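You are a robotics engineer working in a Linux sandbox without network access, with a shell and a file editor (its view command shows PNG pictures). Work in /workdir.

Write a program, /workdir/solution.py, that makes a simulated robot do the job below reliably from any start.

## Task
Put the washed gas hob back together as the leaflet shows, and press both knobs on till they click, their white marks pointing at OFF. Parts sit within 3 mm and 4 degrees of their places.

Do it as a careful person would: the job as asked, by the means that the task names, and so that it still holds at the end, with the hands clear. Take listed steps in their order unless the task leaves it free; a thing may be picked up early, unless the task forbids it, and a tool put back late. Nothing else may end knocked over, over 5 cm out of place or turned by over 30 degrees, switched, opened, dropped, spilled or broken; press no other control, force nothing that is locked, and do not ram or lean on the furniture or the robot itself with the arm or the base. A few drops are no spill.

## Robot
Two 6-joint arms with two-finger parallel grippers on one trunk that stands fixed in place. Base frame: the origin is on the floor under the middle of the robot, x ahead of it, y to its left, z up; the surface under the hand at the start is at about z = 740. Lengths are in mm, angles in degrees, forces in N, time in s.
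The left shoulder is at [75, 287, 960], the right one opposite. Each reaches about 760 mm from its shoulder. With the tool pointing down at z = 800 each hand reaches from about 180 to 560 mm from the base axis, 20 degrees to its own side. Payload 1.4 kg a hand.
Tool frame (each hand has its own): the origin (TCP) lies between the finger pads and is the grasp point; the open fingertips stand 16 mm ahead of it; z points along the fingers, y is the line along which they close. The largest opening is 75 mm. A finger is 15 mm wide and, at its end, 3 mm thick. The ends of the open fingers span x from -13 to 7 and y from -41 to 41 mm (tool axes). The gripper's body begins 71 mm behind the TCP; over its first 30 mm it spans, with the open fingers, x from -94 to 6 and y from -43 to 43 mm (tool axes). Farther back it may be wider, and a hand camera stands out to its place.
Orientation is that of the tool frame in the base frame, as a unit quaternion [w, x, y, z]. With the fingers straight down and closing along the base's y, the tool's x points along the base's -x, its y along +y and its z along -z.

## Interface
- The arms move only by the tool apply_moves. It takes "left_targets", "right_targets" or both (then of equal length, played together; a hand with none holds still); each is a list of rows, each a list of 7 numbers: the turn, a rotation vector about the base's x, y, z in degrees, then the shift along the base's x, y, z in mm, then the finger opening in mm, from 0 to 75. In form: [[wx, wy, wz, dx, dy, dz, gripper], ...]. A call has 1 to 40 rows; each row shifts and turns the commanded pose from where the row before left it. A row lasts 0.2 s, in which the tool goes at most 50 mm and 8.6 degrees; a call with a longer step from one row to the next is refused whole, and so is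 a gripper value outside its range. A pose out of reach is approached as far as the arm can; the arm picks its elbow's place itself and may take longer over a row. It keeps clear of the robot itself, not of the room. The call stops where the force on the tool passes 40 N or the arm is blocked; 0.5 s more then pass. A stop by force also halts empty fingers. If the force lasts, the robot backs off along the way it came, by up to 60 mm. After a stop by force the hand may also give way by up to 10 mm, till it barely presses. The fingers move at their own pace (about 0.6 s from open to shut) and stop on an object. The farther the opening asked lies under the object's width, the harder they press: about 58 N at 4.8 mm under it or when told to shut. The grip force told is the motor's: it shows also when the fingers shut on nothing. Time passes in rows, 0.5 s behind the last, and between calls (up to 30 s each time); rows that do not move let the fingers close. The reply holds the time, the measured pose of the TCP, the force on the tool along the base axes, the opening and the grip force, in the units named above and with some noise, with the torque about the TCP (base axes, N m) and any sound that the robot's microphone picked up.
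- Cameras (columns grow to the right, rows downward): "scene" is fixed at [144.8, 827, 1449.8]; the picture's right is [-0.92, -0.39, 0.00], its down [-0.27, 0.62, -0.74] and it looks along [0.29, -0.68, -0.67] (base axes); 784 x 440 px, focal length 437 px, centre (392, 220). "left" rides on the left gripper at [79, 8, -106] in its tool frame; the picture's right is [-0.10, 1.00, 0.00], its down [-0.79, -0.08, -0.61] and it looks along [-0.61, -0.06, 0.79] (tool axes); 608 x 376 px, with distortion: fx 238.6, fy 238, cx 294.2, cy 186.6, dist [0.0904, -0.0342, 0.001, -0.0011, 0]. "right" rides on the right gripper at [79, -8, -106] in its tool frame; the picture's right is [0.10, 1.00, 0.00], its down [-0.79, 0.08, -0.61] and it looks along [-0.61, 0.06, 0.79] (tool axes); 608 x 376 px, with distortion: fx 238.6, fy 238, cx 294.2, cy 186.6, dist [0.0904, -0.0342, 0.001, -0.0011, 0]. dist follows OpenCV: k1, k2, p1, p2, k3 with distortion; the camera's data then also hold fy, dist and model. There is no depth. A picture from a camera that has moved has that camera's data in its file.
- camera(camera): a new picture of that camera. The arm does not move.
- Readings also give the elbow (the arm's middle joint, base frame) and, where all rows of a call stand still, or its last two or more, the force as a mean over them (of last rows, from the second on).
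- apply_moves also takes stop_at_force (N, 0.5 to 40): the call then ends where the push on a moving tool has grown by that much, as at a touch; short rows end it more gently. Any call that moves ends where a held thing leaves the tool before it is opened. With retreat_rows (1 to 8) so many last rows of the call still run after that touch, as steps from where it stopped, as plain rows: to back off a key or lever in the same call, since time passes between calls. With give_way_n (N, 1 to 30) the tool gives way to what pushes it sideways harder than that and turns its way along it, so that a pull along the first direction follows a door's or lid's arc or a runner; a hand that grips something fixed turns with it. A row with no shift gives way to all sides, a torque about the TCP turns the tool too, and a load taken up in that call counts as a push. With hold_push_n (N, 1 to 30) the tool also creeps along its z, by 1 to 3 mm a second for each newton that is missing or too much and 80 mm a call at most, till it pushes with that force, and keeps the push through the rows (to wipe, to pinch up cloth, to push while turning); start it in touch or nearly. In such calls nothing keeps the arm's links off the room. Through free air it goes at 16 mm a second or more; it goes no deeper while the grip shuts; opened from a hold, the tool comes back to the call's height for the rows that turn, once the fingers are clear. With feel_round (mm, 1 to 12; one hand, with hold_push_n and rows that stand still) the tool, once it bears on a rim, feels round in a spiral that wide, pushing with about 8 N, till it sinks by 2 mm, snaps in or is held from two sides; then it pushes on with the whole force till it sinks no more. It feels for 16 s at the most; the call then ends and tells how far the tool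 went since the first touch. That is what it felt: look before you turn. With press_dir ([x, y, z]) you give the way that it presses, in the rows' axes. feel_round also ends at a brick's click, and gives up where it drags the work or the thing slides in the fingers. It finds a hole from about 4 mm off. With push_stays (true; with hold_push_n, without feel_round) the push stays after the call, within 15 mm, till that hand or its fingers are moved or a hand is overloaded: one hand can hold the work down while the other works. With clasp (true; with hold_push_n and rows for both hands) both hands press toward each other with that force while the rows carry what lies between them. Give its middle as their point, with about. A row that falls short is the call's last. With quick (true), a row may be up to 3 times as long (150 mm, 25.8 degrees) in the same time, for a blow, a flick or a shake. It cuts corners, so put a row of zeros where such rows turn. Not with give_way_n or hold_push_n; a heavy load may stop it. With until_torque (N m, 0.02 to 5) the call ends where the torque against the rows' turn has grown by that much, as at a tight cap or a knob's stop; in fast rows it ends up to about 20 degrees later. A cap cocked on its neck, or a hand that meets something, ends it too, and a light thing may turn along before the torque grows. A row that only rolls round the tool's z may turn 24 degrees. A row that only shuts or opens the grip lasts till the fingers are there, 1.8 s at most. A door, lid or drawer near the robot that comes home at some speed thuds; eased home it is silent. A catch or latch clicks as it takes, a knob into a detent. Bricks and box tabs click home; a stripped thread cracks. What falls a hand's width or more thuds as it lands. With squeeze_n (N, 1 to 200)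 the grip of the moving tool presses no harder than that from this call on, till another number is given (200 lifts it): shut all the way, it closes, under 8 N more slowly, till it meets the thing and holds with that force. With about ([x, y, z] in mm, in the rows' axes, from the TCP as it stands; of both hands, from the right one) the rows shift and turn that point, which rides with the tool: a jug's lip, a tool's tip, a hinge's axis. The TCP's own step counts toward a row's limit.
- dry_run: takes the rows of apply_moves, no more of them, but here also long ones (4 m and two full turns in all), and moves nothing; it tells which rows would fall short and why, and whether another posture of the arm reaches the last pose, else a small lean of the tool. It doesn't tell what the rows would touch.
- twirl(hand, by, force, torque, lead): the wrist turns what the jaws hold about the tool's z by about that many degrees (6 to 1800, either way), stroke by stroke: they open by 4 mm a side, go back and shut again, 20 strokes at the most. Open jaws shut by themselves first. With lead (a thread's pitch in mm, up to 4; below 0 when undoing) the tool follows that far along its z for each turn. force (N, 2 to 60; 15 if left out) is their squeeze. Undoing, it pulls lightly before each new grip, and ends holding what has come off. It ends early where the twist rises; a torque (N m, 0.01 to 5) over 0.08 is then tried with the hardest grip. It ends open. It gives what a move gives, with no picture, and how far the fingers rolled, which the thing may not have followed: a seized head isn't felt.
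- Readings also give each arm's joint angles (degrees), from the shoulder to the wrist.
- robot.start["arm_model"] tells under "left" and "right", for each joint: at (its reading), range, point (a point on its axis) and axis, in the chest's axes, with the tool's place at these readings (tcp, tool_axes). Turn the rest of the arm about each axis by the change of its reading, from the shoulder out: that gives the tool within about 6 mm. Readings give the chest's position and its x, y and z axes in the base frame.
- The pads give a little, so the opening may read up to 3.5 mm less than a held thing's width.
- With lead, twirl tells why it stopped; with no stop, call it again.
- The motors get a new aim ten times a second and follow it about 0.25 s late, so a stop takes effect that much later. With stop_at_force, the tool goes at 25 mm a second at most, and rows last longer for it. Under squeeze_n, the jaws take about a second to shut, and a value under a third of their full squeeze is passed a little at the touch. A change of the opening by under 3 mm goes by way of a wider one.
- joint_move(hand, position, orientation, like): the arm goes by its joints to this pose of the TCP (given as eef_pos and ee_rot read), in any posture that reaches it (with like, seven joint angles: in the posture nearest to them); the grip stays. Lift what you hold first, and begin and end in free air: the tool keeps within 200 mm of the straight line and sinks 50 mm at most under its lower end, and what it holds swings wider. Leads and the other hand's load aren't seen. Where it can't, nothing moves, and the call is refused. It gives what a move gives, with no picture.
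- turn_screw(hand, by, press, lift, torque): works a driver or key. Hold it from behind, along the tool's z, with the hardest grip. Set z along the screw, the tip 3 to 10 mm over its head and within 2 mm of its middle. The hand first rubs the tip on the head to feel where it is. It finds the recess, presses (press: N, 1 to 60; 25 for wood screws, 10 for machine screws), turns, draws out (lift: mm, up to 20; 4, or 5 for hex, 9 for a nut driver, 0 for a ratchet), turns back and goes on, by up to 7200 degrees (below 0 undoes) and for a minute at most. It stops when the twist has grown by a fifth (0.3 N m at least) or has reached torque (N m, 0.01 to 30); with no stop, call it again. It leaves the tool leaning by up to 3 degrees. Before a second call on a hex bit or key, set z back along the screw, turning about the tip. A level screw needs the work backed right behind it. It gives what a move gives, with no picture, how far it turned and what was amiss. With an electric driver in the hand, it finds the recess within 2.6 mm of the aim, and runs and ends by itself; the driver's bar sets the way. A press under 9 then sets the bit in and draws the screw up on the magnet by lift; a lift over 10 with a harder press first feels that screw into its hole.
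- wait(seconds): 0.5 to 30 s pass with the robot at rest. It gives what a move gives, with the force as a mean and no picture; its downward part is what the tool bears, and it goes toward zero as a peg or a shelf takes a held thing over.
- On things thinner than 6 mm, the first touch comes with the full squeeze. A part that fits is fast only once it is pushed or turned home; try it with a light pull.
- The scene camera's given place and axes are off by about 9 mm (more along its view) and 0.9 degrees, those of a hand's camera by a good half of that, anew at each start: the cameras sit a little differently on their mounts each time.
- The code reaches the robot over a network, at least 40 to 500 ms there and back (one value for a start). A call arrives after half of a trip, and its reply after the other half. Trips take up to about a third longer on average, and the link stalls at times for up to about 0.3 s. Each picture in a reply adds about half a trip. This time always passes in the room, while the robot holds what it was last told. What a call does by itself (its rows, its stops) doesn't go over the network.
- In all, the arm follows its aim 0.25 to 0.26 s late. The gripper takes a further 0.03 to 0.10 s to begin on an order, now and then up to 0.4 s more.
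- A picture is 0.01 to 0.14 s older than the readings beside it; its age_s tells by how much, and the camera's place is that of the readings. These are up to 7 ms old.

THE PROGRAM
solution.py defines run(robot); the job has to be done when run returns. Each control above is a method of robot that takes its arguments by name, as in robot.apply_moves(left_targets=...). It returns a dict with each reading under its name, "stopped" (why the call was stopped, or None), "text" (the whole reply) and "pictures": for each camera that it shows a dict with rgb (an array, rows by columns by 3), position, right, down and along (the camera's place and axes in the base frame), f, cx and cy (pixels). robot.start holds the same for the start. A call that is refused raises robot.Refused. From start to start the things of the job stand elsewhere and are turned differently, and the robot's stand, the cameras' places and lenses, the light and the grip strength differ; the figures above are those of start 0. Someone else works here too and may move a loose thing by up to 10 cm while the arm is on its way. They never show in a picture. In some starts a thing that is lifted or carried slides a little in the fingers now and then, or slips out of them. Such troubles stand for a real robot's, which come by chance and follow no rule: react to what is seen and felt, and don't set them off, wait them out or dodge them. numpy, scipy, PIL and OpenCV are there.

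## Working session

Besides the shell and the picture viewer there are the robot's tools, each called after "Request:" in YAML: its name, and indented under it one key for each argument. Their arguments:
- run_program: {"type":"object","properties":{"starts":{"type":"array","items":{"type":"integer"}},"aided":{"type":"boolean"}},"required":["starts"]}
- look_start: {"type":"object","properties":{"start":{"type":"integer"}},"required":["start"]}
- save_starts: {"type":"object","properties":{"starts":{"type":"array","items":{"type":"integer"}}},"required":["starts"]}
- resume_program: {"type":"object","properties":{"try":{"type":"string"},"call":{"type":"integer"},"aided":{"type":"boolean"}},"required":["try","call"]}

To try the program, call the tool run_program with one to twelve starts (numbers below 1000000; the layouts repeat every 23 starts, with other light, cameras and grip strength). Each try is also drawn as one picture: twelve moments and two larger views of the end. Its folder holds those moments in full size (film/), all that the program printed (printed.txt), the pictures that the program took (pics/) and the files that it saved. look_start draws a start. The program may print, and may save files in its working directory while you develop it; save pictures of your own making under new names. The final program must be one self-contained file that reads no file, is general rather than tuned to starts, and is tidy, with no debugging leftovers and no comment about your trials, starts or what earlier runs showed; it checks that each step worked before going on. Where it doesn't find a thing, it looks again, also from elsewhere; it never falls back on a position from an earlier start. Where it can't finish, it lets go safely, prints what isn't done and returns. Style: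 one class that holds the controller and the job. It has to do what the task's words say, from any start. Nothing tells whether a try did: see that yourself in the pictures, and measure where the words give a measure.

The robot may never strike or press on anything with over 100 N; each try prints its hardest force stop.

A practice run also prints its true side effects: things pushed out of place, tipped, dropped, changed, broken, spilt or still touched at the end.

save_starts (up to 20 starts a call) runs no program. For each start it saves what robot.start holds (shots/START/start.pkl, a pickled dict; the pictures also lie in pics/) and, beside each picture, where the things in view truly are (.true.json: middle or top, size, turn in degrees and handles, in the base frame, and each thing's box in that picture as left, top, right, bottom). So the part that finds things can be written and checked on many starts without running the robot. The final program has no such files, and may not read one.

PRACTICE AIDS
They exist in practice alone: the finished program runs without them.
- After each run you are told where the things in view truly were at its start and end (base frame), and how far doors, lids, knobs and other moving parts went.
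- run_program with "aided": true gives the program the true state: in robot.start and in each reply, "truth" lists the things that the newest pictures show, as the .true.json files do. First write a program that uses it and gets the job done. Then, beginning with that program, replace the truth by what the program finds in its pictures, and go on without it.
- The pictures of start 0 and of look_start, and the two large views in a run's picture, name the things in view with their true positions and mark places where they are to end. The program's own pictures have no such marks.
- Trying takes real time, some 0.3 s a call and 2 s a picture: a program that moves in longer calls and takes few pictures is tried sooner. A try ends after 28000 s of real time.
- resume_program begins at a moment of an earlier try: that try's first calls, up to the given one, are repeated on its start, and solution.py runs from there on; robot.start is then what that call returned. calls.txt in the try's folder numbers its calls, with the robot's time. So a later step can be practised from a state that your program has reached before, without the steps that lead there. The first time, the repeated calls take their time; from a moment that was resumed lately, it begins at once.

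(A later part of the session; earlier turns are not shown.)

```bash
cd /workdir; cat dev/geo.py
```

```text
from functools import lru_cache
from types import SimpleNamespace

import cv2
import numpy as np
from scipy.spatial import ConvexHull, cKDTree
from scipy.spatial.transform import Rotation

# ---------------------------------------------------------------- poses (4 x 4 matrices, mm)


def unit(v):
    return v / np.maximum(np.linalg.norm(v, axis=-1, keepdims=True), 1e-12)


def rot(vector):
    """Rotation matrix of a rotation vector in radians."""
    return cv2.Rodrigues(np.asarray(vector, float))[0]


def rotvec(matrix):
    return Rotation.from_matrix(matrix).as_rotvec()


def pose(at=(0, 0, 0), turn=None, yaw=0.0):
    out = np.eye(4)
    out[:3, :3] = rot([0, 0, np.radians(yaw)]) if turn is None else turn
    out[:3, 3] = at
    return out


def inv(p):
    return pose(-p[:3, :3].T @ p[:3, 3], p[:3, :3].T)


def apply(p, points):
    return np.asarray(points, float) @ p[:3, :3].T + p[:3, 3]


def lifted(p, height):
    return pose((0, 0, height)) @ p


def nudged(p, step):
    """The pose shifted by step[:3] and turned by step[3:], both in its own axes."""
    return p @ pose(step[:3], rot(step[3:6]))


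def offset(a, b):
    """The step that nudges pose a to pose b."""
    d = inv(a) @ b
    return np.r_[d[:3, 3], rotvec(d[:3, :3])]


def yaw_of(p):
    return np.degrees(np.arctan2(p[1, 0] - p[0, 1], p[0, 0] + p[1, 1]))


def lean_of(p):
    return np.degrees(np.arccos(np.clip(p[2, 2], -1, 1)))


def wrap(angle, period=360.0):
    return (angle + period / 2) % period - period / 2


def jacobian(place_of, x):
    """How the pose place_of(x) is nudged by each element of x."""
    place = place_of(x)
    return np.array([offset(place, place_of(x + step)) for step in np.eye(len(x)) * 1e-5]).T * 1e5


def spread(mm, degrees):
    """Information matrix of a pose with these standard deviations along and about its axes."""
    return np.diag(1 / np.r_[np.ones(3) * mm, np.radians(np.ones(3) * degrees)] ** 2)


# ---------------------------------------------------------------- solid models

BLACK, GLOSS, BRASS, METAL, PLATE, WHITE, HAND, NOTHING = range(8)
SHADE = np.array([0, 1, 1, 2, 2, 3, 0, 2])      # the surfaces ranked by brightness


def lathe(tone, profile, at=(0, 0), faint=()):
    """A turned body of one tone, or one a stretch. The (r, z) profile runs counter-clockwise; faint corners show no edge."""
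    return SimpleNamespace(tone=tone, profile=np.array(profile, float), at=np.array(at, float), faint=faint)


def hull(tone, corners, pitch=3.0):
    """A convex body around these corners."""
    return SimpleNamespace(tone=tone, corners=np.array(corners, float), pitch=pitch)


def box(tone, xs, ys, zs, yaw=0.0, pitch=3.0):
    return hull(tone, apply(pose(yaw=yaw), [(x, y, z) for x in xs for y in ys for z in zs]), pitch)


def solid(*bodies):
    """Joins bodies to a model: faces to cast rays on, and points with tangents along its edges."""
    cones, planes, points, tangents = [], [], [], []
    for body in bodies:
        if hasattr(body, "profile"):
            for i, (r, z) in enumerate(body.profile):
                if r > 0 and i not in body.faint:
                    a = np.linspace(0, 2 * np.pi, int(16 + 1.5 * r + .01), endpoint=False) + .1
                    points.append(np.c_[body.at[0] + r * np.cos(a), body.at[1] + r * np.sin(a), z + 0 * a])
                    tangents.append(np.c_[-np.sin(a), np.cos(a), 0 * a])
            tones = np.broadcast_to(body.tone, len(body.profile) - 1)
            cones += [[*body.at, *a, *b, tone] for a, b, tone in zip(body.profile, body.profile[1:], tones)]
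            continue
        shell = ConvexHull(body.corners)
        planes.append((np.unique(shell.equations.round(6), axis=0), body.tone))
        edges = {tuple(sorted(set(shell.simplices[i]) & set(shell.simplices[j])))
                 for i, near in enumerate(shell.neighbors) for j in near
                 if shell.equations[i, :3] @ shell.equations[j, :3] < .999}
        for a, b in (body.corners[list(e)] for e in sorted(edges)):
            count = int(np.linalg.norm(b - a) / body.pitch + .51)
            points.append(a + (b - a) * (np.arange(count)[:, None] + .5) / max(count, 1))
            tangents.append(np.tile(unit(b - a), (count, 1)))
    points = np.vstack(points)
    centre = (points.min(0) + points.max(0)) / 2
    return SimpleNamespace(cones=np.array(cones).reshape(-1, 7), planes=planes, points=points, centre=centre,
                           tangents=np.vstack(tangents), radius=np.linalg.norm(points - centre, axis=1).max() + 3)


def edges_of(model, eye):
    """Points and tangents of the model's edges and of its outlines as seen from eye."""
    points, tangents = [model.points], [model.tangents]
    for x, y, r0, z0, r1, z1, _ in model.cones[model.cones[:, 5] - model.cones[:, 3] > 2.2]:
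        cosine = (r0 + (r1 - r0) * (eye[2] - z0) / (z1 - z0)) / np.hypot(eye[0] - x, eye[1] - y)
        if abs(cosine) < 1:
            count = int((z1 - z0) / 1.5 + .01)
            share = (np.arange(count)[:, None] + .5) / count
            for a in np.arctan2(eye[1] - y, eye[0] - x) + np.arccos(cosine) * np.array([-1, 1]):
                low = np.array([x + r0 * np.cos(a), y + r0 * np.sin(a), z0])
                high = np.array([x + r1 * np.cos(a), y + r1 * np.sin(a), z1])
                points.append(low + share * (high - low))
                tangents.append(np.tile(unit(high - low), (count, 1)))
    return np.vstack(points), np.vstack(tangents)


def cast(model, eye, rays):
    """For each ray from eye: how many ray lengths away it meets the model, and the tone there."""
    depth, tone = np.full(len(rays), np.inf), np.full(len(rays), NOTHING)
    near = np.linalg.norm(np.cross(unit(rays), model.centre - eye), axis=1) < model.radius
    if not near.any():
        return depth, tone
    rays, hits, tones = rays[near], [], []
    with np.errstate(divide="ignore", invalid="ignore"):
        if len(model.cones):
            x, y, r0, z0, r1, z1, cone_tones = model.cones.T
            dx, dy, dz = rays.T[:, :, None]
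            ex, ey, ez = eye[0] - x, eye[1] - y, eye[2] - z0
            flat = z1 == z0
            slope = (r1 - r0) / np.where(flat, 1, z1 - z0)
            r = r0 + slope * ez
            a, b = dx * dx + dy * dy - (slope * dz) ** 2, dx * ex + dy * ey - slope * dz * r
            root = np.sqrt(b * b - a * (ex * ex + ey * ey - r * r))
            t = np.where(flat, -ez / dz, (-b - np.sign(z1 - z0) * root) / a)
            share = np.where(flat, (np.hypot(ex + t * dx, ey + t * dy) - r0) / (r1 - r0), (ez + t * dz) / (z1 - z0))
            hits.append(np.where((t > 0) & (share >= 0) & (share <= 1), t, np.inf))
            tones += list(cone_tones)
        for planes, plane_tone in model.planes:
            rate = rays @ planes[:, :3].T
            t = -(planes[:, :3] @ eye + planes[:, 3]) / rate
            enter, leave = np.where(rate < 0, t, -np.inf).max(1), np.where(rate >= 0, t, np.inf).min(1)
            hits.append(np.where((enter < leave) & (enter > 0), enter, np.inf)[:, None])
            tones.append(plane_tone)
    hits = np.hstack(hits)
    depth[near] = hits.min(1)
    tone[near] = np.where(np.isfinite(depth[near]), np.array(tones, int)[hits.argmin(1)], NOTHING)
    return depth, tone


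def cast_all(things, xy):
    """Depth and tone at these image-plane points; things are (model, pose in the camera) pairs."""
    rays = np.c_[xy, np.ones(len(xy))]
    depth, tone = np.full(len(xy), np.inf), np.full(len(xy), NOTHING)
    for model, place in things:
        d, t = cast(model, inv(place)[:3, 3], rays @ place[:3, :3])
        tone, depth = np.where(d < depth, t, tone), np.minimum(d, depth)
    return depth, tone


# ---------------------------------------------------------------- fitting models to pictures


def camera_pose(picture):
    u, _, vt = np.linalg.svd(np.array([picture["right"], picture["down"], picture["along"]]).T)
    return pose(picture["position"], u @ vt)


def develop(picture):
    """A picture made ready for measuring: a grey plane, one in which even gleaming brass is dark, and the lens."""
    rgb = cv2.GaussianBlur(np.asarray(picture["rgb"], np.float32), (0, 0), .6)
    rgb *= 140 / np.maximum(np.percentile(rgb[:len(rgb) // 2], 75, axis=(0, 1)), 20).astype(np.float32)
    return SimpleNamespace(rgb=rgb, grey=rgb @ np.float32([.3, .5, .2]), blue=rgb @ np.float32([-.6, -.15, 1]),
                           f=np.array([picture["f"], picture.get("fy", picture["f"])]),
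                           centre=np.array([picture["cx"], picture["cy"]]), dist=picture.get("dist", np.zeros(5)))


def pixels(view, xy):
    """Pixel places of image-plane points (x / z, y / z)."""
    k1, k2, p1, p2, k3 = view.dist
    x, y = xy[..., 0], xy[..., 1]
    r2 = np.minimum(x * x + y * y, 2.6)
    scale = 1 + r2 * (k1 + r2 * (k2 + r2 * k3))
    bent = np.stack([x * scale + 2 * p1 * x * y + p2 * (r2 + 2 * x * x),
                     y * scale + 2 * p2 * x * y + p1 * (r2 + 2 * y * y)], -1)
    return bent * view.f + view.centre


def unbend(view, uv):
    """Image-plane points of pixel places."""
    xy = (uv - view.centre) / view.f
    for _ in range(8):
        xy = xy + .9 * (uv - pixels(view, xy)) / view.f
    return xy


def in_frame(view, uv, margin=3):
    return ((uv > margin) & (uv < np.array(view.grey.shape[::-1]) - 1 - margin)).all(-1)


def sample(plane, uv):
    return cv2.remap(plane, uv.astype(np.float32), None, cv2.INTER_LINEAR, borderMode=cv2.BORDER_REPLICATE)


def flatten(place, points, tangents):
    """Image-plane places and normals of edge points, and their depths."""
    p, t = apply(place, points), tangents @ place[:3, :3].T
    xy = p[:, :2] / np.maximum(p[:, 2:], 1)
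    along = unit(t[:, :2] - xy * t[:, 2:])
    return xy, np.c_[-along[:, 1], along[:, 0]], p[:, 2]


def visible_edges(view, model, place, others, clearance=3.0):
    """The model's edge points that the camera sees, with the sense of the contrast expected across them."""
    points, tangents = edges_of(model, inv(place)[:3, 3])
    xy, normals, z = flatten(place, points, tangents)
    index = np.flatnonzero((z > 20) & in_frame(view, pixels(view, xy)))
    xy, normals, z = xy[index], normals[index] / view.f[0], z[index]
    sides = np.vstack([xy - .7 * normals, xy + .7 * normals])
    depth, tone = (a.reshape(2, -1) for a in cast_all([(model, place), *others], sides))
    own = cast_all([(model, place)], np.vstack([xy, sides]))[0].reshape(3, -1)
    wide = np.vstack([xy - clearance * normals, xy + clearance * normals])
    cover = cast_all(others, wide)[0].reshape(2, -1)
    sense = np.sign(SHADE[tone[1]] - SHADE[tone[0]])
    keep = (own[0] > z - .8) & (np.abs(own[1:] - z).min(0) < 4 + z / 40) & (cover.min(0) > z - 2)
    keep &= (depth.max(0) > z - 4) & (SHADE[tone].max(0) > 0)
    index = index[keep]
    return SimpleNamespace(index=index, points=points[index], tangents=tangents[index], sense=sense[keep],
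                           brass=((tone == BRASS).any(0) & (SHADE[tone].min(0) > 0))[keep],
                           sure=np.where((sense == 0) | (SHADE[tone].max(0) < 2), .3, 1)[keep])


def edge_profiles(view, edges, place, reach):
    """The contrast in the expected sense along each edge point's normal, at half-pixel steps."""
    xy, normals, _ = flatten(place, edges.points, edges.tangents)
    steps = np.arange(-2 * reach - 2, 2 * reach + 3) / 2
    uv = pixels(view, xy[:, None] + normals[:, None] * steps[:, None] / view.f[0])
    values = np.where(edges.brass[:, None], sample(view.blue, uv), sample(view.grey, uv))
    slope = (values[:, 2:] - values[:, :-2]) * in_frame(view, uv[:, 1:-1], 0)
    return xy, normals, steps[1:-1], np.where(edges.sense[:, None] == 0, np.abs(slope), slope * edges.sense[:, None])


def match_edges(view, edges, place, reach):
    """Where each edge lies in the picture (image plane), its normal, and the weight of that find."""
    xy, normals, steps, slope = edge_profiles(view, edges, place, reach)
    left, mid, right = slope[:, :-2], slope[:, 1:-1], slope[:, 2:]
    merit = np.where((mid >= left) & (mid > right) & (mid > 2.5), np.sqrt(np.abs(mid)), 0)
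    merit *= np.exp(-.5 * (steps[1:-1] / (.7 * reach)) ** 2)
    best = np.arange(len(xy)), merit.argmax(1)
    bend = np.minimum(left[best] - 2 * mid[best] + right[best], -1e-6)
    shift = steps[1:-1][best[1]] + np.clip(.25 * (left[best] - right[best]) / bend, -.5, .5)
    weight = (merit[best] > 0) * np.clip(mid[best] / 14, 0, 1) * np.where(edges.sense == 0, .6, 1)
    return xy + normals * shift[:, None] / view.f[0], normals, weight


def edge_errors(view, place, points, found, normals):
    """Pixel distances from model points to their finds, and their rates with a nudge of the pose."""
    p = apply(place, points)
    xy = p[:, :2] / p[:, 2:]
    rate = np.c_[normals, -(normals * xy).sum(1)] * view.f[0] / p[:, 2:] @ place[:3, :3]
    return ((found - xy) * normals).sum(1) * view.f[0], np.c_[rate, np.cross(points, rate)]


def fit(view, model, place, prior, others=(), reaches=(8, 5, 3, 2, 2), start=None):
    """Fits the model's pose in the camera to the picture's edges, held to `place` by the information `prior`.

    Gives the pose, the information that the picture adds, and the share and count of edge points that agree.
    """
    now = place if start is None else start
    failed = SimpleNamespace(place=now, info=np.zeros((6, 6)), share=0.0, count=0, seen=0)
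    for reach in reaches:
        edges = visible_edges(view, model, now, others)
        if len(edges.points) < 8:
            return failed
        found, normals, weight = match_edges(view, edges, now, reach)
        swell = 0.0     # blur moves every dark-to-light edge a little toward one side
        for scale in np.array([.6, .4, .3, .25]) * reach:
            error, rate = edge_errors(view, now, edges.points, found, normals)
            error, rate = error - swell * edges.sense, np.c_[rate, edges.sense]
            w = weight / (1 + (error / scale) ** 2) ** 2 * .25 / scale ** 2
            info = rate.T @ (rate * w[:, None])
            info[6, 6] += 25
            pull = rate.T @ (w * error) + np.r_[prior @ offset(now, place), -25 * swell]
            step = np.linalg.solve(info + np.pad(prior, (0, 1)), pull)
            now, swell = nudged(now, step), swell + step[6]
    agree = (np.abs(error) < 1) & (weight > .15)
    return SimpleNamespace(place=now, info=info[:6, :6] - np.outer(info[6, :6], info[6, :6]) / info[6, 6],
                           share=np.average(agree, weights=edges.sure), count=agree.sum(), seen=len(agree))


def slopes(view, others, brass):
    """The picture's brightness slopes, cut to a length under 1, and zero where these known things are in sight."""
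    smooth = cv2.GaussianBlur(view.blue if brass else view.grey, (0, 0), 1.0)
    slope = np.dstack([cv2.Sobel(smooth, cv2.CV_32F, 1, 0), cv2.Sobel(smooth, cv2.CV_32F, 0, 1)]) / 8
    slope /= np.sqrt((slope ** 2).sum(2, keepdims=True) + 2.0 ** 2)
    return cv2.copyMakeBorder((slope * uncovered(view, others)[..., None])[1:-1, 1:-1], 1, 1, 1, 1, cv2.BORDER_CONSTANT)


def uncovered(view, things):
    """A mask of the pixels in which none of these things is in sight."""
    rows, columns = view.grey.shape
    uv = np.stack(np.meshgrid(np.arange(1.5, columns, 4), np.arange(1.5, rows, 4)), -1)
    free = np.isinf(cast_all(things, unbend(view, uv.reshape(-1, 2)))[0]).reshape(uv.shape[:2])
    return cv2.erode(cv2.resize(np.uint8(free), (columns, rows), interpolation=cv2.INTER_NEAREST), np.ones((5, 5)))


def scan(view, slope, model, place, span):
    """Slides the model over the plane it stands on. Gives how well it matches at best (up to 1), and that pose."""
    edges = visible_edges(view, model, place, ())
    if len(edges.points) < 16:
        return 0.0, place
    some = np.linspace(0, len(edges.points) - 1, 56).astype(int)
    normals, sense = flatten(place, edges.points[some], edges.tangents[some])[1], edges.sense[some]
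    steps = np.arange(-span, span, np.linalg.norm(place[:3, 3]) / 110)
    shifts = np.stack(np.meshgrid(steps, steps), -1).reshape(-1, 2)
    p = np.float32(apply(place, edges.points[some]) + (shifts @ place[:3, :2].T)[:, None])
    found = sample(slope, pixels(view, p[..., :2] / np.maximum(p[..., 2:], 1)))
    across = found[..., 0] * normals[:, 0] + found[..., 1] * normals[:, 1]
    along = found[..., 1] * normals[:, 0] - found[..., 0] * normals[:, 1]
    score = np.average(across * np.where(sense == 0, across, np.abs(across) * sense) - along ** 2, 1, edges.sure[some])
    return score.max(), place @ pose((*shifts[score.argmax()], 0))


def dark_spots(view, others):
    """Image-plane places of the most marked small spots that are darker than all around them."""
    light, depths = np.log(view.grey + 10), []
    for radius in (4, 6, 9, 13, 18):
        circle = cv2.circle(np.zeros((2 * radius + 1,) * 2, np.uint8), (radius, radius), radius, 1)
        depths.append(cv2.erode(cv2.GaussianBlur(light, (0, 0), 1), circle) - cv2.GaussianBlur(light, (0, 0), radius / 4))
    depth = cv2.GaussianBlur(np.max(depths, axis=0), (0, 0), 1) * uncovered(view, others)
    rows, columns = np.nonzero((depth == cv2.dilate(depth, np.ones((11, 11)))) & (depth > .15))
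    return unbend(view, np.c_[columns, rows][np.argsort(-depth[rows, columns])[:40]])
```

```bash
cd /workdir; cat dev/arm.py dev/debug.py dev/off.py; cat solution.py; cat dev/lg; cat /tmp/v.py; sed -n 1,53p dev/util.py
```

```text
from geo import *
# ---------------------------------------------------------------- the arms

DOWN = np.diag([-1.0, 1.0, -1.0])
SHOULDER_OFFSET, UPPER_ARM, FOREARM, FOREARM_CRANK, WRIST = 20.0, 264.0, 252.2, np.radians(13.76), 74.0
WRIST_TO_TCP = np.array([44.0, 0.0, 167.0])
JOINT_LOW, JOINT_HIGH = np.radians([[-100, -30, 14, -88, -88, -118], [100, 118, 168, 88, 88, 118]])


def facing(azimuth, tilt):
    """The tool's axes: pointing down, then tilted forward and swung to the azimuth."""
    return rot([0, 0, np.radians(azimuth)]) @ rot([0, -np.radians(tilt), 0]) @ DOWN


def forward(shoulder, q):
    """The tool's pose at joint angles q (swing, shoulder, elbow, pitch, roll, twist)."""
    bends = np.array([q[1], q[1] + q[2] - FOREARM_CRANK, q[1] + q[2] + q[3]])
    links = np.array([UPPER_ARM, FOREARM, WRIST])
    swing = rot([0, 0, q[0]])
    axes = swing @ rot([0, bends[2] - np.pi, 0]) @ rot([q[4], 0, 0]) @ rot([0, 0, q[5]]) @ DOWN
    wrist = swing @ [SHOULDER_OFFSET + links @ np.sin(bends), 0, links @ np.cos(bends)]
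    return pose(shoulder + wrist + axes @ WRIST_TO_TCP, axes)


def inverse(shoulder, tool):
    """The joint angles for a pose of the tool; beyond reach, the elbow's falls under its range."""
    x, y, z = tool[:3, 3] - tool[:3, :3] @ WRIST_TO_TCP - shoulder
    swing = np.arctan2(y, x)
    m = rot([0, 0, -swing]) @ tool[:3, :3] @ DOWN
    pitch = np.pi + np.arctan2(m[0, 2], m[2, 2])
    out, up = np.hypot(x, y) - SHOULDER_OFFSET - WRIST * np.sin(pitch), z - WRIST * np.cos(pitch)
    cosine = (out * out + up * up - UPPER_ARM ** 2 - FOREARM ** 2) / (2 * UPPER_ARM * FOREARM)
    bend = np.arccos(np.clip(cosine, -1, 1))
    lift = np.arctan2(out, up) - np.arctan2(FOREARM * np.sin(bend), UPPER_ARM + FOREARM * np.cos(bend))
    elbow = bend + FOREARM_CRANK - max(cosine - 1, 0)
    return np.array([swing, lift, elbow, pitch - lift - elbow, -np.arcsin(m[1, 2]), np.arctan2(m[1, 0], m[1, 1])])


# An arm's calibration: what lies between its readings and the truth, with the values and spreads expected.
OFFSETS, SAG, PLAY, BASE, MOUNT, LOCAL, LENGTH = (*[slice(6 * i, 6 * i + 6) for i in range(6)], 36)
EXPECTED = np.r_[np.zeros(12), np.radians([-.15, 0, 0, 0, -.07, 0]), np.zeros(18), -2.0]
DOUBT = np.r_[np.radians([1, 1, 1, 3.5, 3.5, 3.5]), np.radians([0, .3, .3, .5, .3, 0]), np.radians([.08, .03, .03, .08, .08, .1]),
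              30, 30, 10, np.radians([1, 1, 6]), 3.5, 3.5, 3.5, np.radians([.5, .5, .5]),
              .5, .5, .5, np.radians([.12, .12, .12]), 3.0]
FRICTION_LAG = np.radians([.24, .55, .33, .48, .41, .4])      # by how much a moving joint trails its aim
PLAY_WIDTH = np.radians(.15)


def droop(q, play, x):
    """By how much the true joint angles lie above their readings."""
    upper, fore, hand = np.sin([q[1], q[1] + q[2] - FOREARM_CRANK, q[1] + q[2] + q[3]])
    levers = np.array([0, upper + fore + .4 * hand, fore + .4 * hand, hand, np.sin(q[4]), 0])
    return x[OFFSETS] + x[SAG] * levers + x[PLAY] * play


def true_tool(arm, q, x):
    """The tool's true pose at the joint readings q, by the calibration x."""
    tool = forward(0, q + droop(q, arm.play, x)) @ pose((0, 0, x[LENGTH]))
    return nudged(pose(arm.shoulder), x[BASE]) @ nudged(tool, x[LOCAL])


def joints_for(arm, tool):
    """The joint readings at which the tool truly has this pose."""
    x = arm.calibration
    tool = inv(nudged(pose(arm.shoulder), x[BASE])) @ tool @ inv(nudged(pose((0, 0, x[LENGTH])), x[LOCAL]))
    q = inverse(0, tool)
    return q - droop(q - x[OFFSETS], arm.play, x)


def rates_of(arm, frame):
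    """How a frame that rides on the tool shifts and turns with each joint, along and about the world's axes."""
    axes = (true_tool(arm, arm.q, arm.calibration) @ frame)[:3, :3]
    return np.kron(np.eye(2), axes) @ jacobian(lambda q: true_tool(arm, q, arm.calibration) @ frame, arm.q)


def room_in_joints(q):
    """Degrees from the nearest joint limit."""
    return np.degrees(np.minimum(q - JOINT_LOW, JOINT_HIGH - q).min(-1))


FINGERTIP, PAD = 16.4, np.array([-1.0, 0.0, 10.0])
HAND_BODY = solid(box(HAND, (-94, 7), (-66, 66), (-102, -57), pitch=80))


@lru_cache(maxsize=200)
def fingers(opening):
    tip = [(6, 0, 16.4), (6, 2.6, 16.4), (-6.1, 0, 15.4), (6, 7.4, -10.8), (6, 0, -10.8), (-20, 1, -2)]
    root = [(-6.1, 0, 15.4), (6, 7.4, -10.8), (6, 0, -10.8), (6, 22.4, -46.4), (6, 24.2, -59), (6, 3, -59),
            (-48.5, 1.5, -23), (-66, 3, -38), (-66, 3, -59)]
    return solid(*[hull(HAND, [(x, side * (y + opening / 2), z) for x, y, z in corners])
                   for side in (1, -1) for corners in (tip, root)])


def hand_balls(arm, opening):
    """Balls (x, y, z, radius) that stand for the hand; the first twelve make the ends of the fingers."""
    finger = [(5, 1.5, 15, 1.5), (-6, 1.5, 15, 1.5), (4, 3, 3, 2.5), (-17, 2, 6, 2), (2, 4, -10, 4), (-27, 2, -3, 2),
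              (0, 8, -24, 7), (-3, 12, -42, 10), (-38, 3, -13, 3), (-48, 3, -23, 3), (-64, 4, -40, 4)]
    body = [(x, y, z, 12) for x in (-84, -44, -4) for y in (-54, -18, 18, 54) for z in (-70, -95)]
    return np.array([(x, side * (y + opening / 2), z, r) for x, y, z, r in finger for side in (1, -1)] + body
                    + [(*arm.mount[:3, 3] + [9, 0, -13], 22), (40, 0, -110, 16), (-44, 0, -130, 42), (-44, 0, -175, 42)])


def grasp_pose(kind, at, azimuth, tilt, grip):
    """The tool's pose for gripping a part whose underside is at this point."""
    axes, t = facing(0, tilt), np.radians(tilt)
    spot = pose(at, yaw=azimuth) @ pose((*grip[:2], kind.tip), rot([np.radians(grip[2]), 0, 0]))
    return spot @ pose((-(axes @ PAD)[0], 0, FINGERTIP * np.cos(t) + 6 * abs(np.sin(t))), axes)
"""Development wrapper: logs, overlays, checkpoints."""
import sys,pickle,time,traceback,os,json
sys.path.insert(0,'/workdir/dev')
import job
from job import *
from util import draw
np.set_printoptions(precision=1,suppress=True,linewidth=200)
class Spy:
    def __init__(s,robot): s.r=robot; s.n=0; s.start=robot.start; s.Refused=robot.Refused; s.truth=None; s.t=0; s.last=None; s.log=None
    def __getattr__(s,k):
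        f=getattr(s.r,k)
        def g(**a):
            r=f(**a); s.n+=1; s.truth=r.get('truth') or s.truth; s.t=r.get('t',s.t)
            if k=='camera': s.pic=r['pictures'][a['camera']]
            else:
                s.last=r
                ex=[l for l in r['text'].split('\n') if not l.startswith(('t:','left_','right_','chest','stops so far','left joints','right joints'))]
                if ex and s.log: s.log('  REPLY',ex)
            return r
        return g
def d6(a,b):
    d=offset(a,b); return '[%.1f %.1f %.1f | %.1f %.1f %.1f]'%(*d[:3],*np.degrees(d[3:]))
class Dbg(HobAssembly):
    KEEP=True
    def new_arm(s,*a): return None if s.resumed else super().new_arm(*a)
    def __init__(s,robot,resume=None):
        s.resumed=resume; s.target=None; s.stop=None; s.f=open('log.txt','w'); s.t0=time.time(); s.nv=0; s.rec=[]; os.makedirs('v',exist_ok=True); s.quiet=False
        robot=Spy(robot); robot.log=s.log; super().__init__(robot)
        if resume: s.restore('/workdir/runs/%s/v/state%d.pkl'%resume,resume[1])
    def log(s,*a): print('%d %.0f'%(s.robot.n,s.robot.t),*a,file=s.f,flush=True)
    def look(s,arm):
        x0=arm.calibration.copy(); v=super().look(arm); s.nv+=1; v.n=s.nv; s.view=v
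        h=getattr(v,'hob',None)
        inn=d6(true_tool(arm,v.q,x0),true_tool(arm,v.q,arm.calibration))
        s.log('look',v.n,arm.name,'hob',h and '%.2f %d'%(h.share,h.count),'innov',inn)
        if s.KEEP:
            cv2.imwrite('v/%03d.png'%v.n,np.asarray(s.robot.pic['rgb'])[...,::-1])
            pickle.dump(dict(lens={k:w for k,w in s.robot.pic.items() if k!='rgb'},camera=v.camera,tool=v.tool,width=arm.width,hob=s.hob,arm=arm.name,q=v.q,play=arm.play,truth=s.robot.truth,
                parts=[(KINDS.index(p.kind) if False else [k.name for k in KINDS].index(p.kind.name),v.camera@v.tool@arm.grip if p is arm.load else p.place,p is arm.load,p.seat) for p in s.parts]),open('v/%03d.pkl'%v.n,'wb'))
        return v
    def drive(s,arm,w,pace=24,free=True):
        a=s.tool(arm); super().drive(arm,w,pace,free); g=true_tool(arm,w[-1],arm.calibration)
        if pace<18: s.log('  drive' if free else '  press',(g-a)[:3,3],'err',(s.tool(arm)-g)[:3,3],'bias',np.degrees(arm.bias),*(() if free else ('F',np.array(s.robot.last[arm.name+'_ft_force']))))
    def trim(s,arm,frame,shift,turn=None):
        s.log('  trim',shift,turn and round(turn,1)); super().trim(arm,frame,shift,turn)
    def cross(s,arm,goal):
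        super().cross(arm,goal); s.log('  cross',arm.name,goal[:3,3],'err',(s.tool(arm)-goal)[:3,3])
    def set_fingers(s,arm,o):
        a=s.tool(arm); super().set_fingers(arm,o); s.log('  fingers',o,arm.width,'moved',(s.tool(arm)-a)[:3,3])
    def examine(s,view,kind,place,others,*a):
        f=super().examine(view,kind,place,others,*a)
        s.ex=getattr(s,'ex',[])[-3:]+[f]
        if not s.quiet: s.log('  examine',kind.name,'q %.2f share %.2f n %d'%(f.quality,f.share,f.count),d6(place,f.place))
        return f
    def collect(s,*a,**k):
        s.quiet=True; t=time.time(); n=len(s.parts); super().collect(*a,**k); s.quiet=False
        for p in s.parts[n:]: s.log('  found',p.kind.name,p.place[:3,3],'yaw %.0f q %.2f'%(yaw_of(p.place),p.quality))
        s.log('collect %.1fs'%(time.time()-t),'missing',[k.name for k in KINDS if s.missing(k)])
    def plan(s,part,seat):
        t=time.time(); p=super().plan(part,seat)
        s.log('PLAN',part.kind.name,p.arm.name,'grip',p.grip,'tilt',p.tilt,'az %.0f -> %.0f'%(wrap(yaw_of(part.place)+p.bearing),wrap(yaw_of(p.target)+p.bearing)),'cost %.1f'%p.cost,'final' if p.final else 'RELAY',p.target[:3,3],'%.1fs'%(time.time()-t)); return p
    def track_load(s,view):
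        arm=view.arm; g=arm.grip; s.quiet=True; s.ex=[]; super().track_load(view); s.quiet=False
        s.log('  load q',*['%.2f'%f.quality for f in s.ex],d6(g,arm.grip),'' if s.target is None else 'off '+d6(s.target,s.tool(arm)@arm.grip))
    def put(s,part,plan):
        s.target=plan.target; super().put(part,plan); s.target=None
    def pick(s,part,plan):
        s.target=None; super().pick(part,plan)
    def is_seated(s,arm,part,target):
        r=super().is_seated(arm,part,target); s.log('SEATED',part.kind.name,r,d6(target,part.place)); return r
    def install(s,kind,index):
        s.save(); s.log('INSTALL',kind.name,index)
        if s.stop is not None and kind.name==s.stop: raise KeyboardInterrupt
        return super().install(kind,index)
    def save(s):
        names=[k.name for k in KINDS]
        st=dict(arms=[{k:v for k,v in vars(a).items()} for a in s.arms],parts=[{**vars(p),'kind':names.index(p.kind.name)} for p in s.parts],hob=s.hob,front=s.front,spots=s.spots)
        if all(a.load is None for a in s.arms): pickle.dump(st,open('v/state%d.pkl'%s.robot.n,'wb'))
    def restore(s,path,n):
        st=pickle.load(open(path,'rb')); s.robot.n=n
        s.arms=[SimpleNamespace(**a) for a in st['arms']]; s.parts=[SimpleNamespace(**{**p,'kind':KINDS[p['kind']]}) for p in st['parts']]
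        s.hob,s.front,s.spots=st['hob'],st['front'],st['spots']
def run(robot,stop=None):
    d=Dbg(robot); d.stop=stop
    try: d.run()
    except KeyboardInterrupt: pass
    except Exception: d.log(traceback.format_exc()); print(traceback.format_exc()[-600:])
    d.log('END real %.0fs'%(time.time()-d.t0))
    for a in d.arms: d.log(a.name,np.degrees(a.calibration[:18]).round(2).tolist(),a.calibration[18:21],np.degrees(a.calibration[21:24]),a.calibration[24:27],a.calibration[36])
"""Offline access to the views that debug.py saved."""
import sys,glob,pickle; sys.path.insert(0,'/workdir/dev')
from job import *
from util import draw,fitsize,bundle
from mont import mont
np.set_printoptions(precision=2,suppress=True,linewidth=200)
def view(run,n):
    f=f'/workdir/runs/{run}/v/%03d'%n; d=pickle.load(open(f+'.pkl','rb')); rgb=cv2.imread(f+'.png')[...,::-1]
    v=develop({**d['lens'],'rgb':rgb}); v.raw=rgb; v.d=d; v.camera=d['camera']; v.tool=d['tool']; v.n=n; v.run=run
    v.hand=[(fingers(round(d['width']*2)/2),v.tool),(HAND_BODY,v.tool)]
    v.hobthing=[(HOB,inv(v.camera)@d['hob'])] if d['hob'] is not None else []
    v.things=[(KINDS[k].model,inv(v.camera)@p) for k,p,_,_ in d['parts']]
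    return v
def views(run): return [view(run,int(f[-7:-4])) for f in sorted(glob.glob(f'/workdir/runs/{run}/v/[0-9]*.pkl'))]
def state(run,i=0): return pickle.load(open(sorted(glob.glob(f'/workdir/runs/{run}/v/state*.pkl'),key=lambda f:int(f.split('state')[-1][:-4]))[i],'rb'))
def crop(v,place,r,size=300,things=None,gamma=.7,others=()):
    uv=pixels(v,place[:2,3]/place[2,3]); s=r*240/place[2,3]+5; k=size/(2*s)
    im=(255*np.clip(v.rgb/200,0,1)**gamma).astype('u1')[...,::-1].copy()
    A=np.array([[-k,0,size/2+k*uv[0]],[0,-k,size/2+k*uv[1]]]); im=cv2.warpAffine(im,A,(size,size),flags=cv2.INTER_CUBIC)
    for i,(m,p) in enumerate(things or []):
        e=visible_edges(v,m,p,list(others)+[t for j,t in enumerate(things) if j!=i])
        if len(e.points):
            for q,sn in zip(pixels(v,flatten(p,e.points,e.tangents)[0])@A[:,:2].T+A[:,2],e.sense): cv2.circle(im,(int(q[0]*8),int(q[1]*8)),9,(0,255,0) if sn else (255,0,255),-1,shift=3)
    cv2.putText(im,str(v.n),(3,14),0,.5,(0,255,255),1); return im
import sys; sys.path.insert(0,'/workdir/dev')
from debug import *
K=np.array([80,80,80,10,10,10.])*1000
def run(robot):
    d=Dbg(robot,('015_start3',456)); kind=KINDS[7]
    for index in (0,1):
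        seat=d.hob@kind.seats[index]; d.tried=[]
        part=max([p for p in d.parts if p.kind is kind and p.seat is None],key=lambda p:apply(inv(d.hob),p.place[:3,3])[0]*kind.seats[index][0,3])
        while 1:
            plan=d.plan(part,seat); d.pick(part,plan); arm=plan.arm
            if plan.final: break
            d.put(part,plan); d.tried=[]
        d.target=seat; d.travel(arm,lifted(seat,kind.engage+25)@inv(arm.grip)); d.line_up(arm,lifted(seat,kind.engage)); d.lower(arm,seat,kind.engage); d.track_load(d.look(arm))
        for F in (4,7,10,13,16,20,25):
            a0=inverse(0,arm.command); aim=d.holding(arm,seat,d.height_over(arm,seat))+arm.bias-rates_of(arm,arm.grip)[2]*F/K
            r=d.send(arm,[a0+(aim-a0)*k/3 for k in(1,2,3,3,3,3)]); d.log('F',F,r[arm.name+'_mean force'],[k for k in r if not k.startswith(('left_','right_','chest'))]); d.track_load(d.look(arm))
        d.release(arm); d.is_seated(arm,part,seat); part.seat=index
#!/bin/bash
# lg RUN from to [exclude-regex]
awk -v a=$2 -v b=$3 '$1>=a && $1<=b' /workdir/runs/$1*/log.txt | grep -v "joints allow" | grep -Ev "${4:-^xxxx}" | sed -E 's/^([0-9]+) [0-9]+ +/\1 /; s/ +/ /g; s/\[ /[/g; s/ \]/]/g; s/-0\.0 /0 /g; s/0\.0 /0 /g' | cut -c1-${W:-130}
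import sys; sys.path.insert(0,'/workdir/dev')
from off import *
run=sys.argv[1]; ims=[]
for n in map(int,sys.argv[3:]):
    v=view(run,n); k=int(sys.argv[2]); i=[j for j,p in enumerate(v.d['parts']) if p[0]==k]; i=min(i,key=lambda j:np.linalg.norm(v.things[j][1][:3,3]-v.tool[:3,3]))
    m,p=v.things[i]; r=KINDS[k].radius*1.5
    ims.append(np.vstack([crop(v,p@pose((0,0,KINDS[k].height/2)),r,260),crop(v,p@pose((0,0,KINDS[k].height/2)),r,260,[(m,p)],others=v.hand)]))
cv2.imwrite('/tmp/p.png',np.hstack(ims))
import sys,pickle,json,glob,cv2,numpy as np
sys.path.insert(0,'/workdir/dev')
from geo import *
from mont import mont
def campose(p): 
    u,_,vt=np.linalg.svd(np.array([p['right'],p['down'],p['along']]).T); return pose(p['position'],u@vt)
def loadlog(run):
    L=pickle.load(open(f'/workdir/runs/{run}/log.pkl','rb')); out=[]; last=None
    for r in L:
        if 't' in r: last=r
        for h,p in r['pictures'].items():
            if h!='scene':
                out.append(SimpleNamespace(hand=h,pic=p,view=develop(p),cam=campose(p),q=np.radians(np.array(last[h+'_joint angles'])[[0,1,3,4,5,6]]),width=last[h+'_gripper_width'],
                  tool=pose(last[h+'_eef_pos'],Rotation.from_quat(np.roll(last[h+'_ee_rot'],-1)).as_matrix()),truth=r.get('truth'),read=last))
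    return out
def draw(view,things,others=(),k=3,crop=True,gamma=.6,allp=False,pad=12):
    im=(255*np.clip(view.rgb/200,0,1)**gamma).astype('u1')[...,::-1].copy()
    im=cv2.resize(im,None,fx=k,fy=k,interpolation=cv2.INTER_CUBIC); U=[]
    for i,(m,p) in enumerate(things):
        oth=list(others)+[t for j,t in enumerate(things) if j!=i]
        e=visible_edges(view,m,p,oth)
        if not len(e.points): continue
        uv=pixels(view,flatten(p,e.points,e.tangents)[0]); U.append(uv)
        for (u,v),s in zip(uv,e.sense):
            cv2.circle(im,(int((u+.5)*k*8-4),int((v+.5)*k*8-4)),int(max(8,k*np.ptp(uv,axis=0).max()/40)),(0,255,0) if s else (255,0,255),-1,shift=3)
    if crop and U:
        U=np.vstack(U); a=np.maximum(U.min(0)-pad,0).astype(int)*k; b=(U.max(0)+pad).astype(int)*k; im=im[a[1]:b[1],a[0]:b[0]]
    return im[::-1,::-1].copy()
def fitsize(ims,w,h):
    return [cv2.resize(i,None,fx=min(w/i.shape[1],h/i.shape[0]),fy=min(w/i.shape[1],h/i.shape[0]),interpolation=cv2.INTER_AREA) for i in ims]
def bundle(make,P,free,obs,iters=6,reach=2,verbose=True):
    """obs: list of namespaces view, place, prior, anchor, others. Fits dims P[free] and each pose."""
    for it in range(iters):
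        m=make(P); ms=[make({**P,k:P[k]+.003}) for k in free]
        H=np.eye(len(free))*.5; g=np.zeros(len(free)); tot=0;cnt=0
        for o in obs:
            oth=o.others(o) if callable(o.others) else o.others
            f=fit(o.view,m,o.anchor,o.prior,oth,reaches=(reach+1,reach),start=o.place); o.place=f.place; o.share=f.share
            e=visible_edges(o.view,m,o.place,oth)
            if len(e.points)<8: continue
            found,n,w=match_edges(o.view,e,o.place,reach)
            err,J=edge_errors(o.view,o.place,e.points,found,n); eye=inv(o.place)[:3,3]; N=len(edges_of(m,eye)[0]); D=[]
            for mk in ms:
                pk=edges_of(mk,eye)[0]
                D.append(np.clip((err-edge_errors(o.view,o.place,pk[e.index],found,n)[0])/.003,-20,20) if len(pk)==N else 0*err)
            D=np.array(D).T; w=w/(1+(err/(.35*reach))**2)**2
            J=np.c_[J,e.sense]
            A=J.T@(J*w[:,None])+np.pad(o.prior,(0,1)); A[6,6]+=25; B=J.T@(D*w[:,None]); b=J.T@(w*err)+np.r_[o.prior@offset(o.place,o.anchor),0]
            H+=D.T@(D*w[:,None])-B.T@np.linalg.solve(A,B); g+=D.T@(w*err)-B.T@np.linalg.solve(A,b); tot+=(w*err**2).sum(); cnt+=w.sum()
        d=np.linalg.solve(H,g)
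        for k,x in zip(free,d): P[k]+=float(np.clip(1.3*x,-1.5,1.5))
    if verbose: print('rms %.2f'%np.sqrt(tot/cnt),' '.join(f'{k}={P[k]:.2f}({s*.5:.2f})' for k,s in zip(free,np.sqrt(np.diag(np.linalg.inv(H))))),'shares'," ".join("%.2f"%o.share for o in obs[:30]))
    return P
```

```bash
cd /workdir; ls runs/019_start3 runs/019_start3/v | head -80; W=170 dev/lg 019 456 520
```

```text
runs/019_start3:
calls.txt
film
film.png
log.txt
pics
printed.txt
solution.py
v

runs/019_start3/v:
001.pkl
001.png
002.pkl
002.png
003.pkl
003.png
004.pkl
004.png
005.pkl
005.png
006.pkl
006.png
007.pkl
007.png
008.pkl
008.png
009.pkl
009.png
010.pkl
010.png
011.pkl
011.png
012.pkl
012.png
013.pkl
013.png
014.pkl
014.png
015.pkl
015.png
016.pkl
016.png
017.pkl
017.png
018.pkl
018.png
019.pkl
019.png
020.pkl
020.png
021.pkl
021.png
022.pkl
022.png
023.pkl
023.png
024.pkl
024.png
025.pkl
025.png
026.pkl
026.png
027.pkl
027.png
028.pkl
028.png
029.pkl
029.png
030.pkl
030.png
031.pkl
031.png
032.pkl
032.png
033.pkl
033.png
456 PLAN hob knob left grip (0, 0, 0) tilt 11 az -131 -> 55 cost 3.1 final [403.9 111.6 800.] 0.2s
457 cross right [220. -374.4 1020.] err [2.5 0.4 4.2]
458 cross left [274.2 89.6 815.] err [1.9 -1.4 2.1]
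459 look 1 left hob 0.78 89 innov [0.7 0.2 0 | 0 0.1 -0.1]
459 examine hob knob q 0.98 share 0.98 n 141 [-0.5 0.7 0.2 | 0 -0.1 -0.2]
460 drive [-2.8 1.2 -19.8] err [1. -1.9 1.6] bias [0. 0.1 -0.1 0.1 0. 0.]
461 drive [-2. 0.9 -36.6] err [0.7 0.2 0.] bias [0. 0. -0.1 0.1 0. 0.]
462 look 2 left hob 0.57 35 innov [0 0.1 -0.2 | 0 0 0.0]
462 examine hob knob q 0.89 share 0.89 n 116 [0.5 -0.2 -0.2 | 0.1 -0.1 0.4]
463 fingers 0 31.6 moved [-0.6 0.4 -0.8]
464 drive [-0.6 -0.8 25.1] err [0.4 2.4 -2.4] bias [0. -0.4 0.1 -0.1 0. 0.]
465 look 3 left hob 0.59 37 innov [-0.1 -0.2 0 | 0 0 -0.0]
465 load q 0.85 0.93 [0.1 -0.1 -0.5 | -1.7 -1.4 1.1] 
467 cross left [401.9 109.3 860.] err [-1. 0.2 1.1]
468 look 4 left hob 0.89 181 innov [-0.1 0 -0.1 | 0.1 0 -0.1]
468 load q 0.71 0.73 [0 0 0 | 0.3 -0.3 0.3] off [-0.1 -0.9 39.2 | 0.3 -0.4 0.2]
469 drive [4. -0.1 -18.] err [-0.6 -2.1 2.5] bias [0. -0.2 0.2 -0.2 0. 0.]
470 look 5 left hob 0.87 159 innov [0 -0.2 -0.1 | 0.1 0 -0.0]
470 load q 0.66 0.77 [0.6 -0.3 0.9 | 0.4 0.9 1.5] off [2.5 3.0 24.7 | 1.8 0.2 1.5]
470 trim [0.8 0.7] -1.5
471 drive [0.4 -0.1 -0.] err [0.8 -0.3 0.4] bias [0. -0.2 0.2 -0.1 0.1 -0.]
472 look 6 left hob 0.88 171 innov [0.1 0.2 0.3 | 0 0 0.0]
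472 load q 0.74 0.71 [0 0 0.1 | 0.1 0 0.2] off [2.7 4.0 24.9 | 2.2 0.2 0.2]
472 trim [-0.2 0.9] -0.2
473 drive [-0.1 0.8 -0.1] err [-0.7 0.4 -0.3] bias [0. -0.2 0.2 -0.2 0.1 -0.]
474 look 7 left hob 0.86 168 innov [0.3 -0.3 -0.1 | 0.1 0 0.0]
474 load q 0.76 0.74 [0.1 0 0 | 0 0.1 0.1] off [1.9 3.1 24.6 | 2.0 0.6 0.3]
475 press [-3.9 2.2 -26.5] err [1.3 -0.8 2.8] bias [0. -0.2 0.2 -0.2 0.1 -0.] F [-0.6 -0.7 2.8]
476 look 8 left hob 0.80 132 innov [-0.1 0.4 -0.4 | 0 0 -0.0]
476 load q 0.63 0.70 [0.1 -0.1 -0.6 | -0.9 -1.4 0.3] off [0.4 -0.7 0.8 | -0.5 -0.1 0.7]
478 look 9 left hob 0.77 131 innov [-0.4 -0.1 -0.1 | 0 0 -0.1]
478 load q 0.67 0.66 [0 0 0 | 0.2 -0.1 0.1] off [0 -0.4 0.6 | -0.3 -0.3 0.5]
479 REPLY ['heard: snap']
480 look 10 left hob 0.78 134 innov [0.1 -0.3 -0.2 | 0 0 -0.0]
480 load q 0.65 0.74 [4.4 -2.6 2.1 | -0.4 -4.9 -0.8] off [5.0 -3.0 1.3 | -0.5 -5.4 -0.4]
482 look 11 left hob 0.41 77 innov [0 0.1 0.2 | 0 0 0.0]
482 load q 0.59 0.70 [1.2 -0.3 1.1 | 1.2 -3.5 -0.8] off [4.9 -3.6 1.1 | 0.6 -5.3 -1.3]
484 look 12 left hob 0.30 42 innov [0 0 0.1 | 0 0 0.0]
484 load q 0.65 0.75 [0.8 -0.2 0.8 | 0.4 -2.6 -0.1] off [6.0 -5.0 0.7 | -0.4 -4.9 -1.7]
486 look 13 left hob 0.30 41 innov [0 0 0.1 | 0 0 0.0]
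486 load q 0.71 0.79 [0.7 0.1 0.4 | 0.9 -1.7 0.3] off [6.7 -4.5 0 | -0.1 -4.5 -1.9]
487 REPLY ['heard: pop']
488 look 14 left hob 0.26 36 innov [0 0 0.1 | 0 0 0.0]
488 load q 0.70 0.74 [0 0.1 0.1 | -0.1 -0.1 -0.1] off [5.8 -3.1 -0.1 | -0.5 -2.0 -0.6]
490 look 15 left hob 0.24 35 innov [0 0 0 | 0 0 0.0]
490 load q 0.68 0.76 [2.3 -0.8 0.5 | -1.5 -3.7 0.9] off [8.2 -4.2 -0.7 | -2.0 -5.4 0.6]
492 fingers 47 47.2 moved [-0.3 0.1 1.2]
493 drive [-1. -1.5 49.5] err [-1.3 3.2 -3.5] bias [0. -0.1 -0.4 0.2 0. 0.]
494 look 16 left hob 0.85 144 innov [0.5 -0.9 0 | 0.1 0.1 -0.0]
494 examine hob knob q 0.58 share 0.58 n 85 [-0.7 -0.3 0.9 | -1.0 1.2 0.6]
494 SEATED hob knob True [-0.7 -0.3 0.9 | -1.0 1.2 0.6]
494 PLAN hob knob right grip (0, 0, 0) tilt 11 az 55 -> 5 cost 1.4 final [387.2 -73.7 800.] 0.2s
495 cross left [220. 385.6 1020.] err [0.3 0.6 3.2]
496 cross right [331.6 -281.3 814.9] err [3.9 0.4 1.5]
497 look 17 right hob 0.69 26 innov [-0.2 0.1 -0.3 | 0 -0.1 0.0]
497 examine hob knob q 0.92 share 0.92 n 126 [-0.1 -0.3 0.3 | -0.1 -0.3 -0.2]
498 drive [-4.3 0.4 -19.4] err [4.1 -1.2 1.5] bias [-0.1 0. -0.1 0. 0. 0.]
499 drive [-3.9 -1.3 -36.4] err [1. 2. 1.6] bias [-0.1 0.1 0.1 -0.2 0. 0.]
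500 look 18 right hob 0.00 0 innov [0 -0.1 0 | 0 0 0.0]
500 examine hob knob q 0.80 share 0.80 n 102 [0.4 1.2 0 | 0 -0.2 -1.2]
501 drive [-0.5 0.2 -1.9] err [0.2 -0.4 -1.7] bias [-0.1 -0.1 -0. 0.2 0. 0.]
502 look 19 right hob 0.00 0 innov [0 0 0 | 0 0 0.0]
502 examine hob knob q 0.78 share 0.78 n 100 [-0.2 -0.8 0.3 | -0.1 -0.2 -0.5]
503 drive [-0.4 0.2 2.2] err [1.4 0.7 1.2] bias [0. -0.1 0.2 -0.1 0. 0.]
504 look 20 right hob 0.00 0 innov [0 0 0 | 0 0 0.0]
504 examine hob knob q 0.82 share 0.82 n 104 [-0.3 0.6 0 | 0 -0.1 0.2]
505 fingers 0 31.6 moved [-0.2 0. -0.3]
506 drive [-0.2 0.8 25.] err [-3.9 -1.3 -2.9] bias [0. -0.2 -0.2 0.1 0. 0.]
507 look 21 right hob 0.00 0 innov [0 0 0 | 0 0 0.0]
507 load q 0.77 0.81 [-0.1 0.3 0.3 | -0.1 0.5 -0.3] 
508 cross right [384.9 -73.9 860.8] err [-0.7 -2.2 1.1]
509 look 22 right hob 0.94 296 innov [-0.2 0 0 | 0 0 -0.0]
509 load q 0.74 0.79 [0.1 -0.5 0.6 | -1.6 0.5 0.5] off [2.2 -1.0 39.6 | -2.0 0.4 0.6]
510 drive [3.5 2.3 -18.7] err [0.2 3. 2.3] bias [0.1 -0.2 0.1 0. -0.1 -0.1]
511 look 23 right hob 0.93 261 innov [-0.3 -0.4 -0.1 | 0 0 0.1]
511 load q 0.78 0.80 [0 0 0.1 | 0 0 0.1] off [-3.3 3.7 23.6 | 1.1 1.1 0.3]
511 trim [-0.9 -0.8] -0.3
512 drive [-1.2 -0. -0.] err [0.3 -0.4 0.5] bias [0.1 -0.2 0.1 -0.1 -0.1 -0.]
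513 look 24 right hob 0.94 258 innov [0.1 -0.1 0.3 | 0 0 -0.0]
513 load q 0.78 0.79 [0 0 0 | 0.1 0.1 0.1] off [-2.6 2.7 23.9 | 0.9 1.0 -0.0]
514 press [-3.6 -2.3 -25.5] err [1.6 0.9 3.] bias [0.1 -0.2 0.1 -0.1 -0.1 -0.] F [-0.2 0.4 1.3]
515 press [-0.1 0.4 -7.3] err [0.4 -0.3 6.8] bias [0.1 -0.2 0.1 -0.1 -0.1 -0.] F [1.3 1. 5.5]
516 look 25 right hob 0.89 183 innov [0.2 0 -0.2 | 0 0 -0.0]
516 load q 0.75 0.74 [0 0.2 0.2 | 0.1 0.1 0.1] off [-0.6 0.6 1.2 | -0.1 0.2 0.0]
518 look 26 right hob 0.90 183 innov [-0.1 0.3 0 | 0 0 -0.0]
518 load q 0.78 0.78 [0 0 0 | 0 0.1 0.0] off [-0.7 0.7 1.4 | -0.1 0.3 0.1]
520 look 27 right hob 0.86 175 innov [-0.4 -0.1 -0.4 | 0 0 0.1]
520 load q 0.78 0.77 [0 0 0 | 0 0 0.1] off [-0.6 0.4 1.2 | -0.1 0.2 0.1]
```

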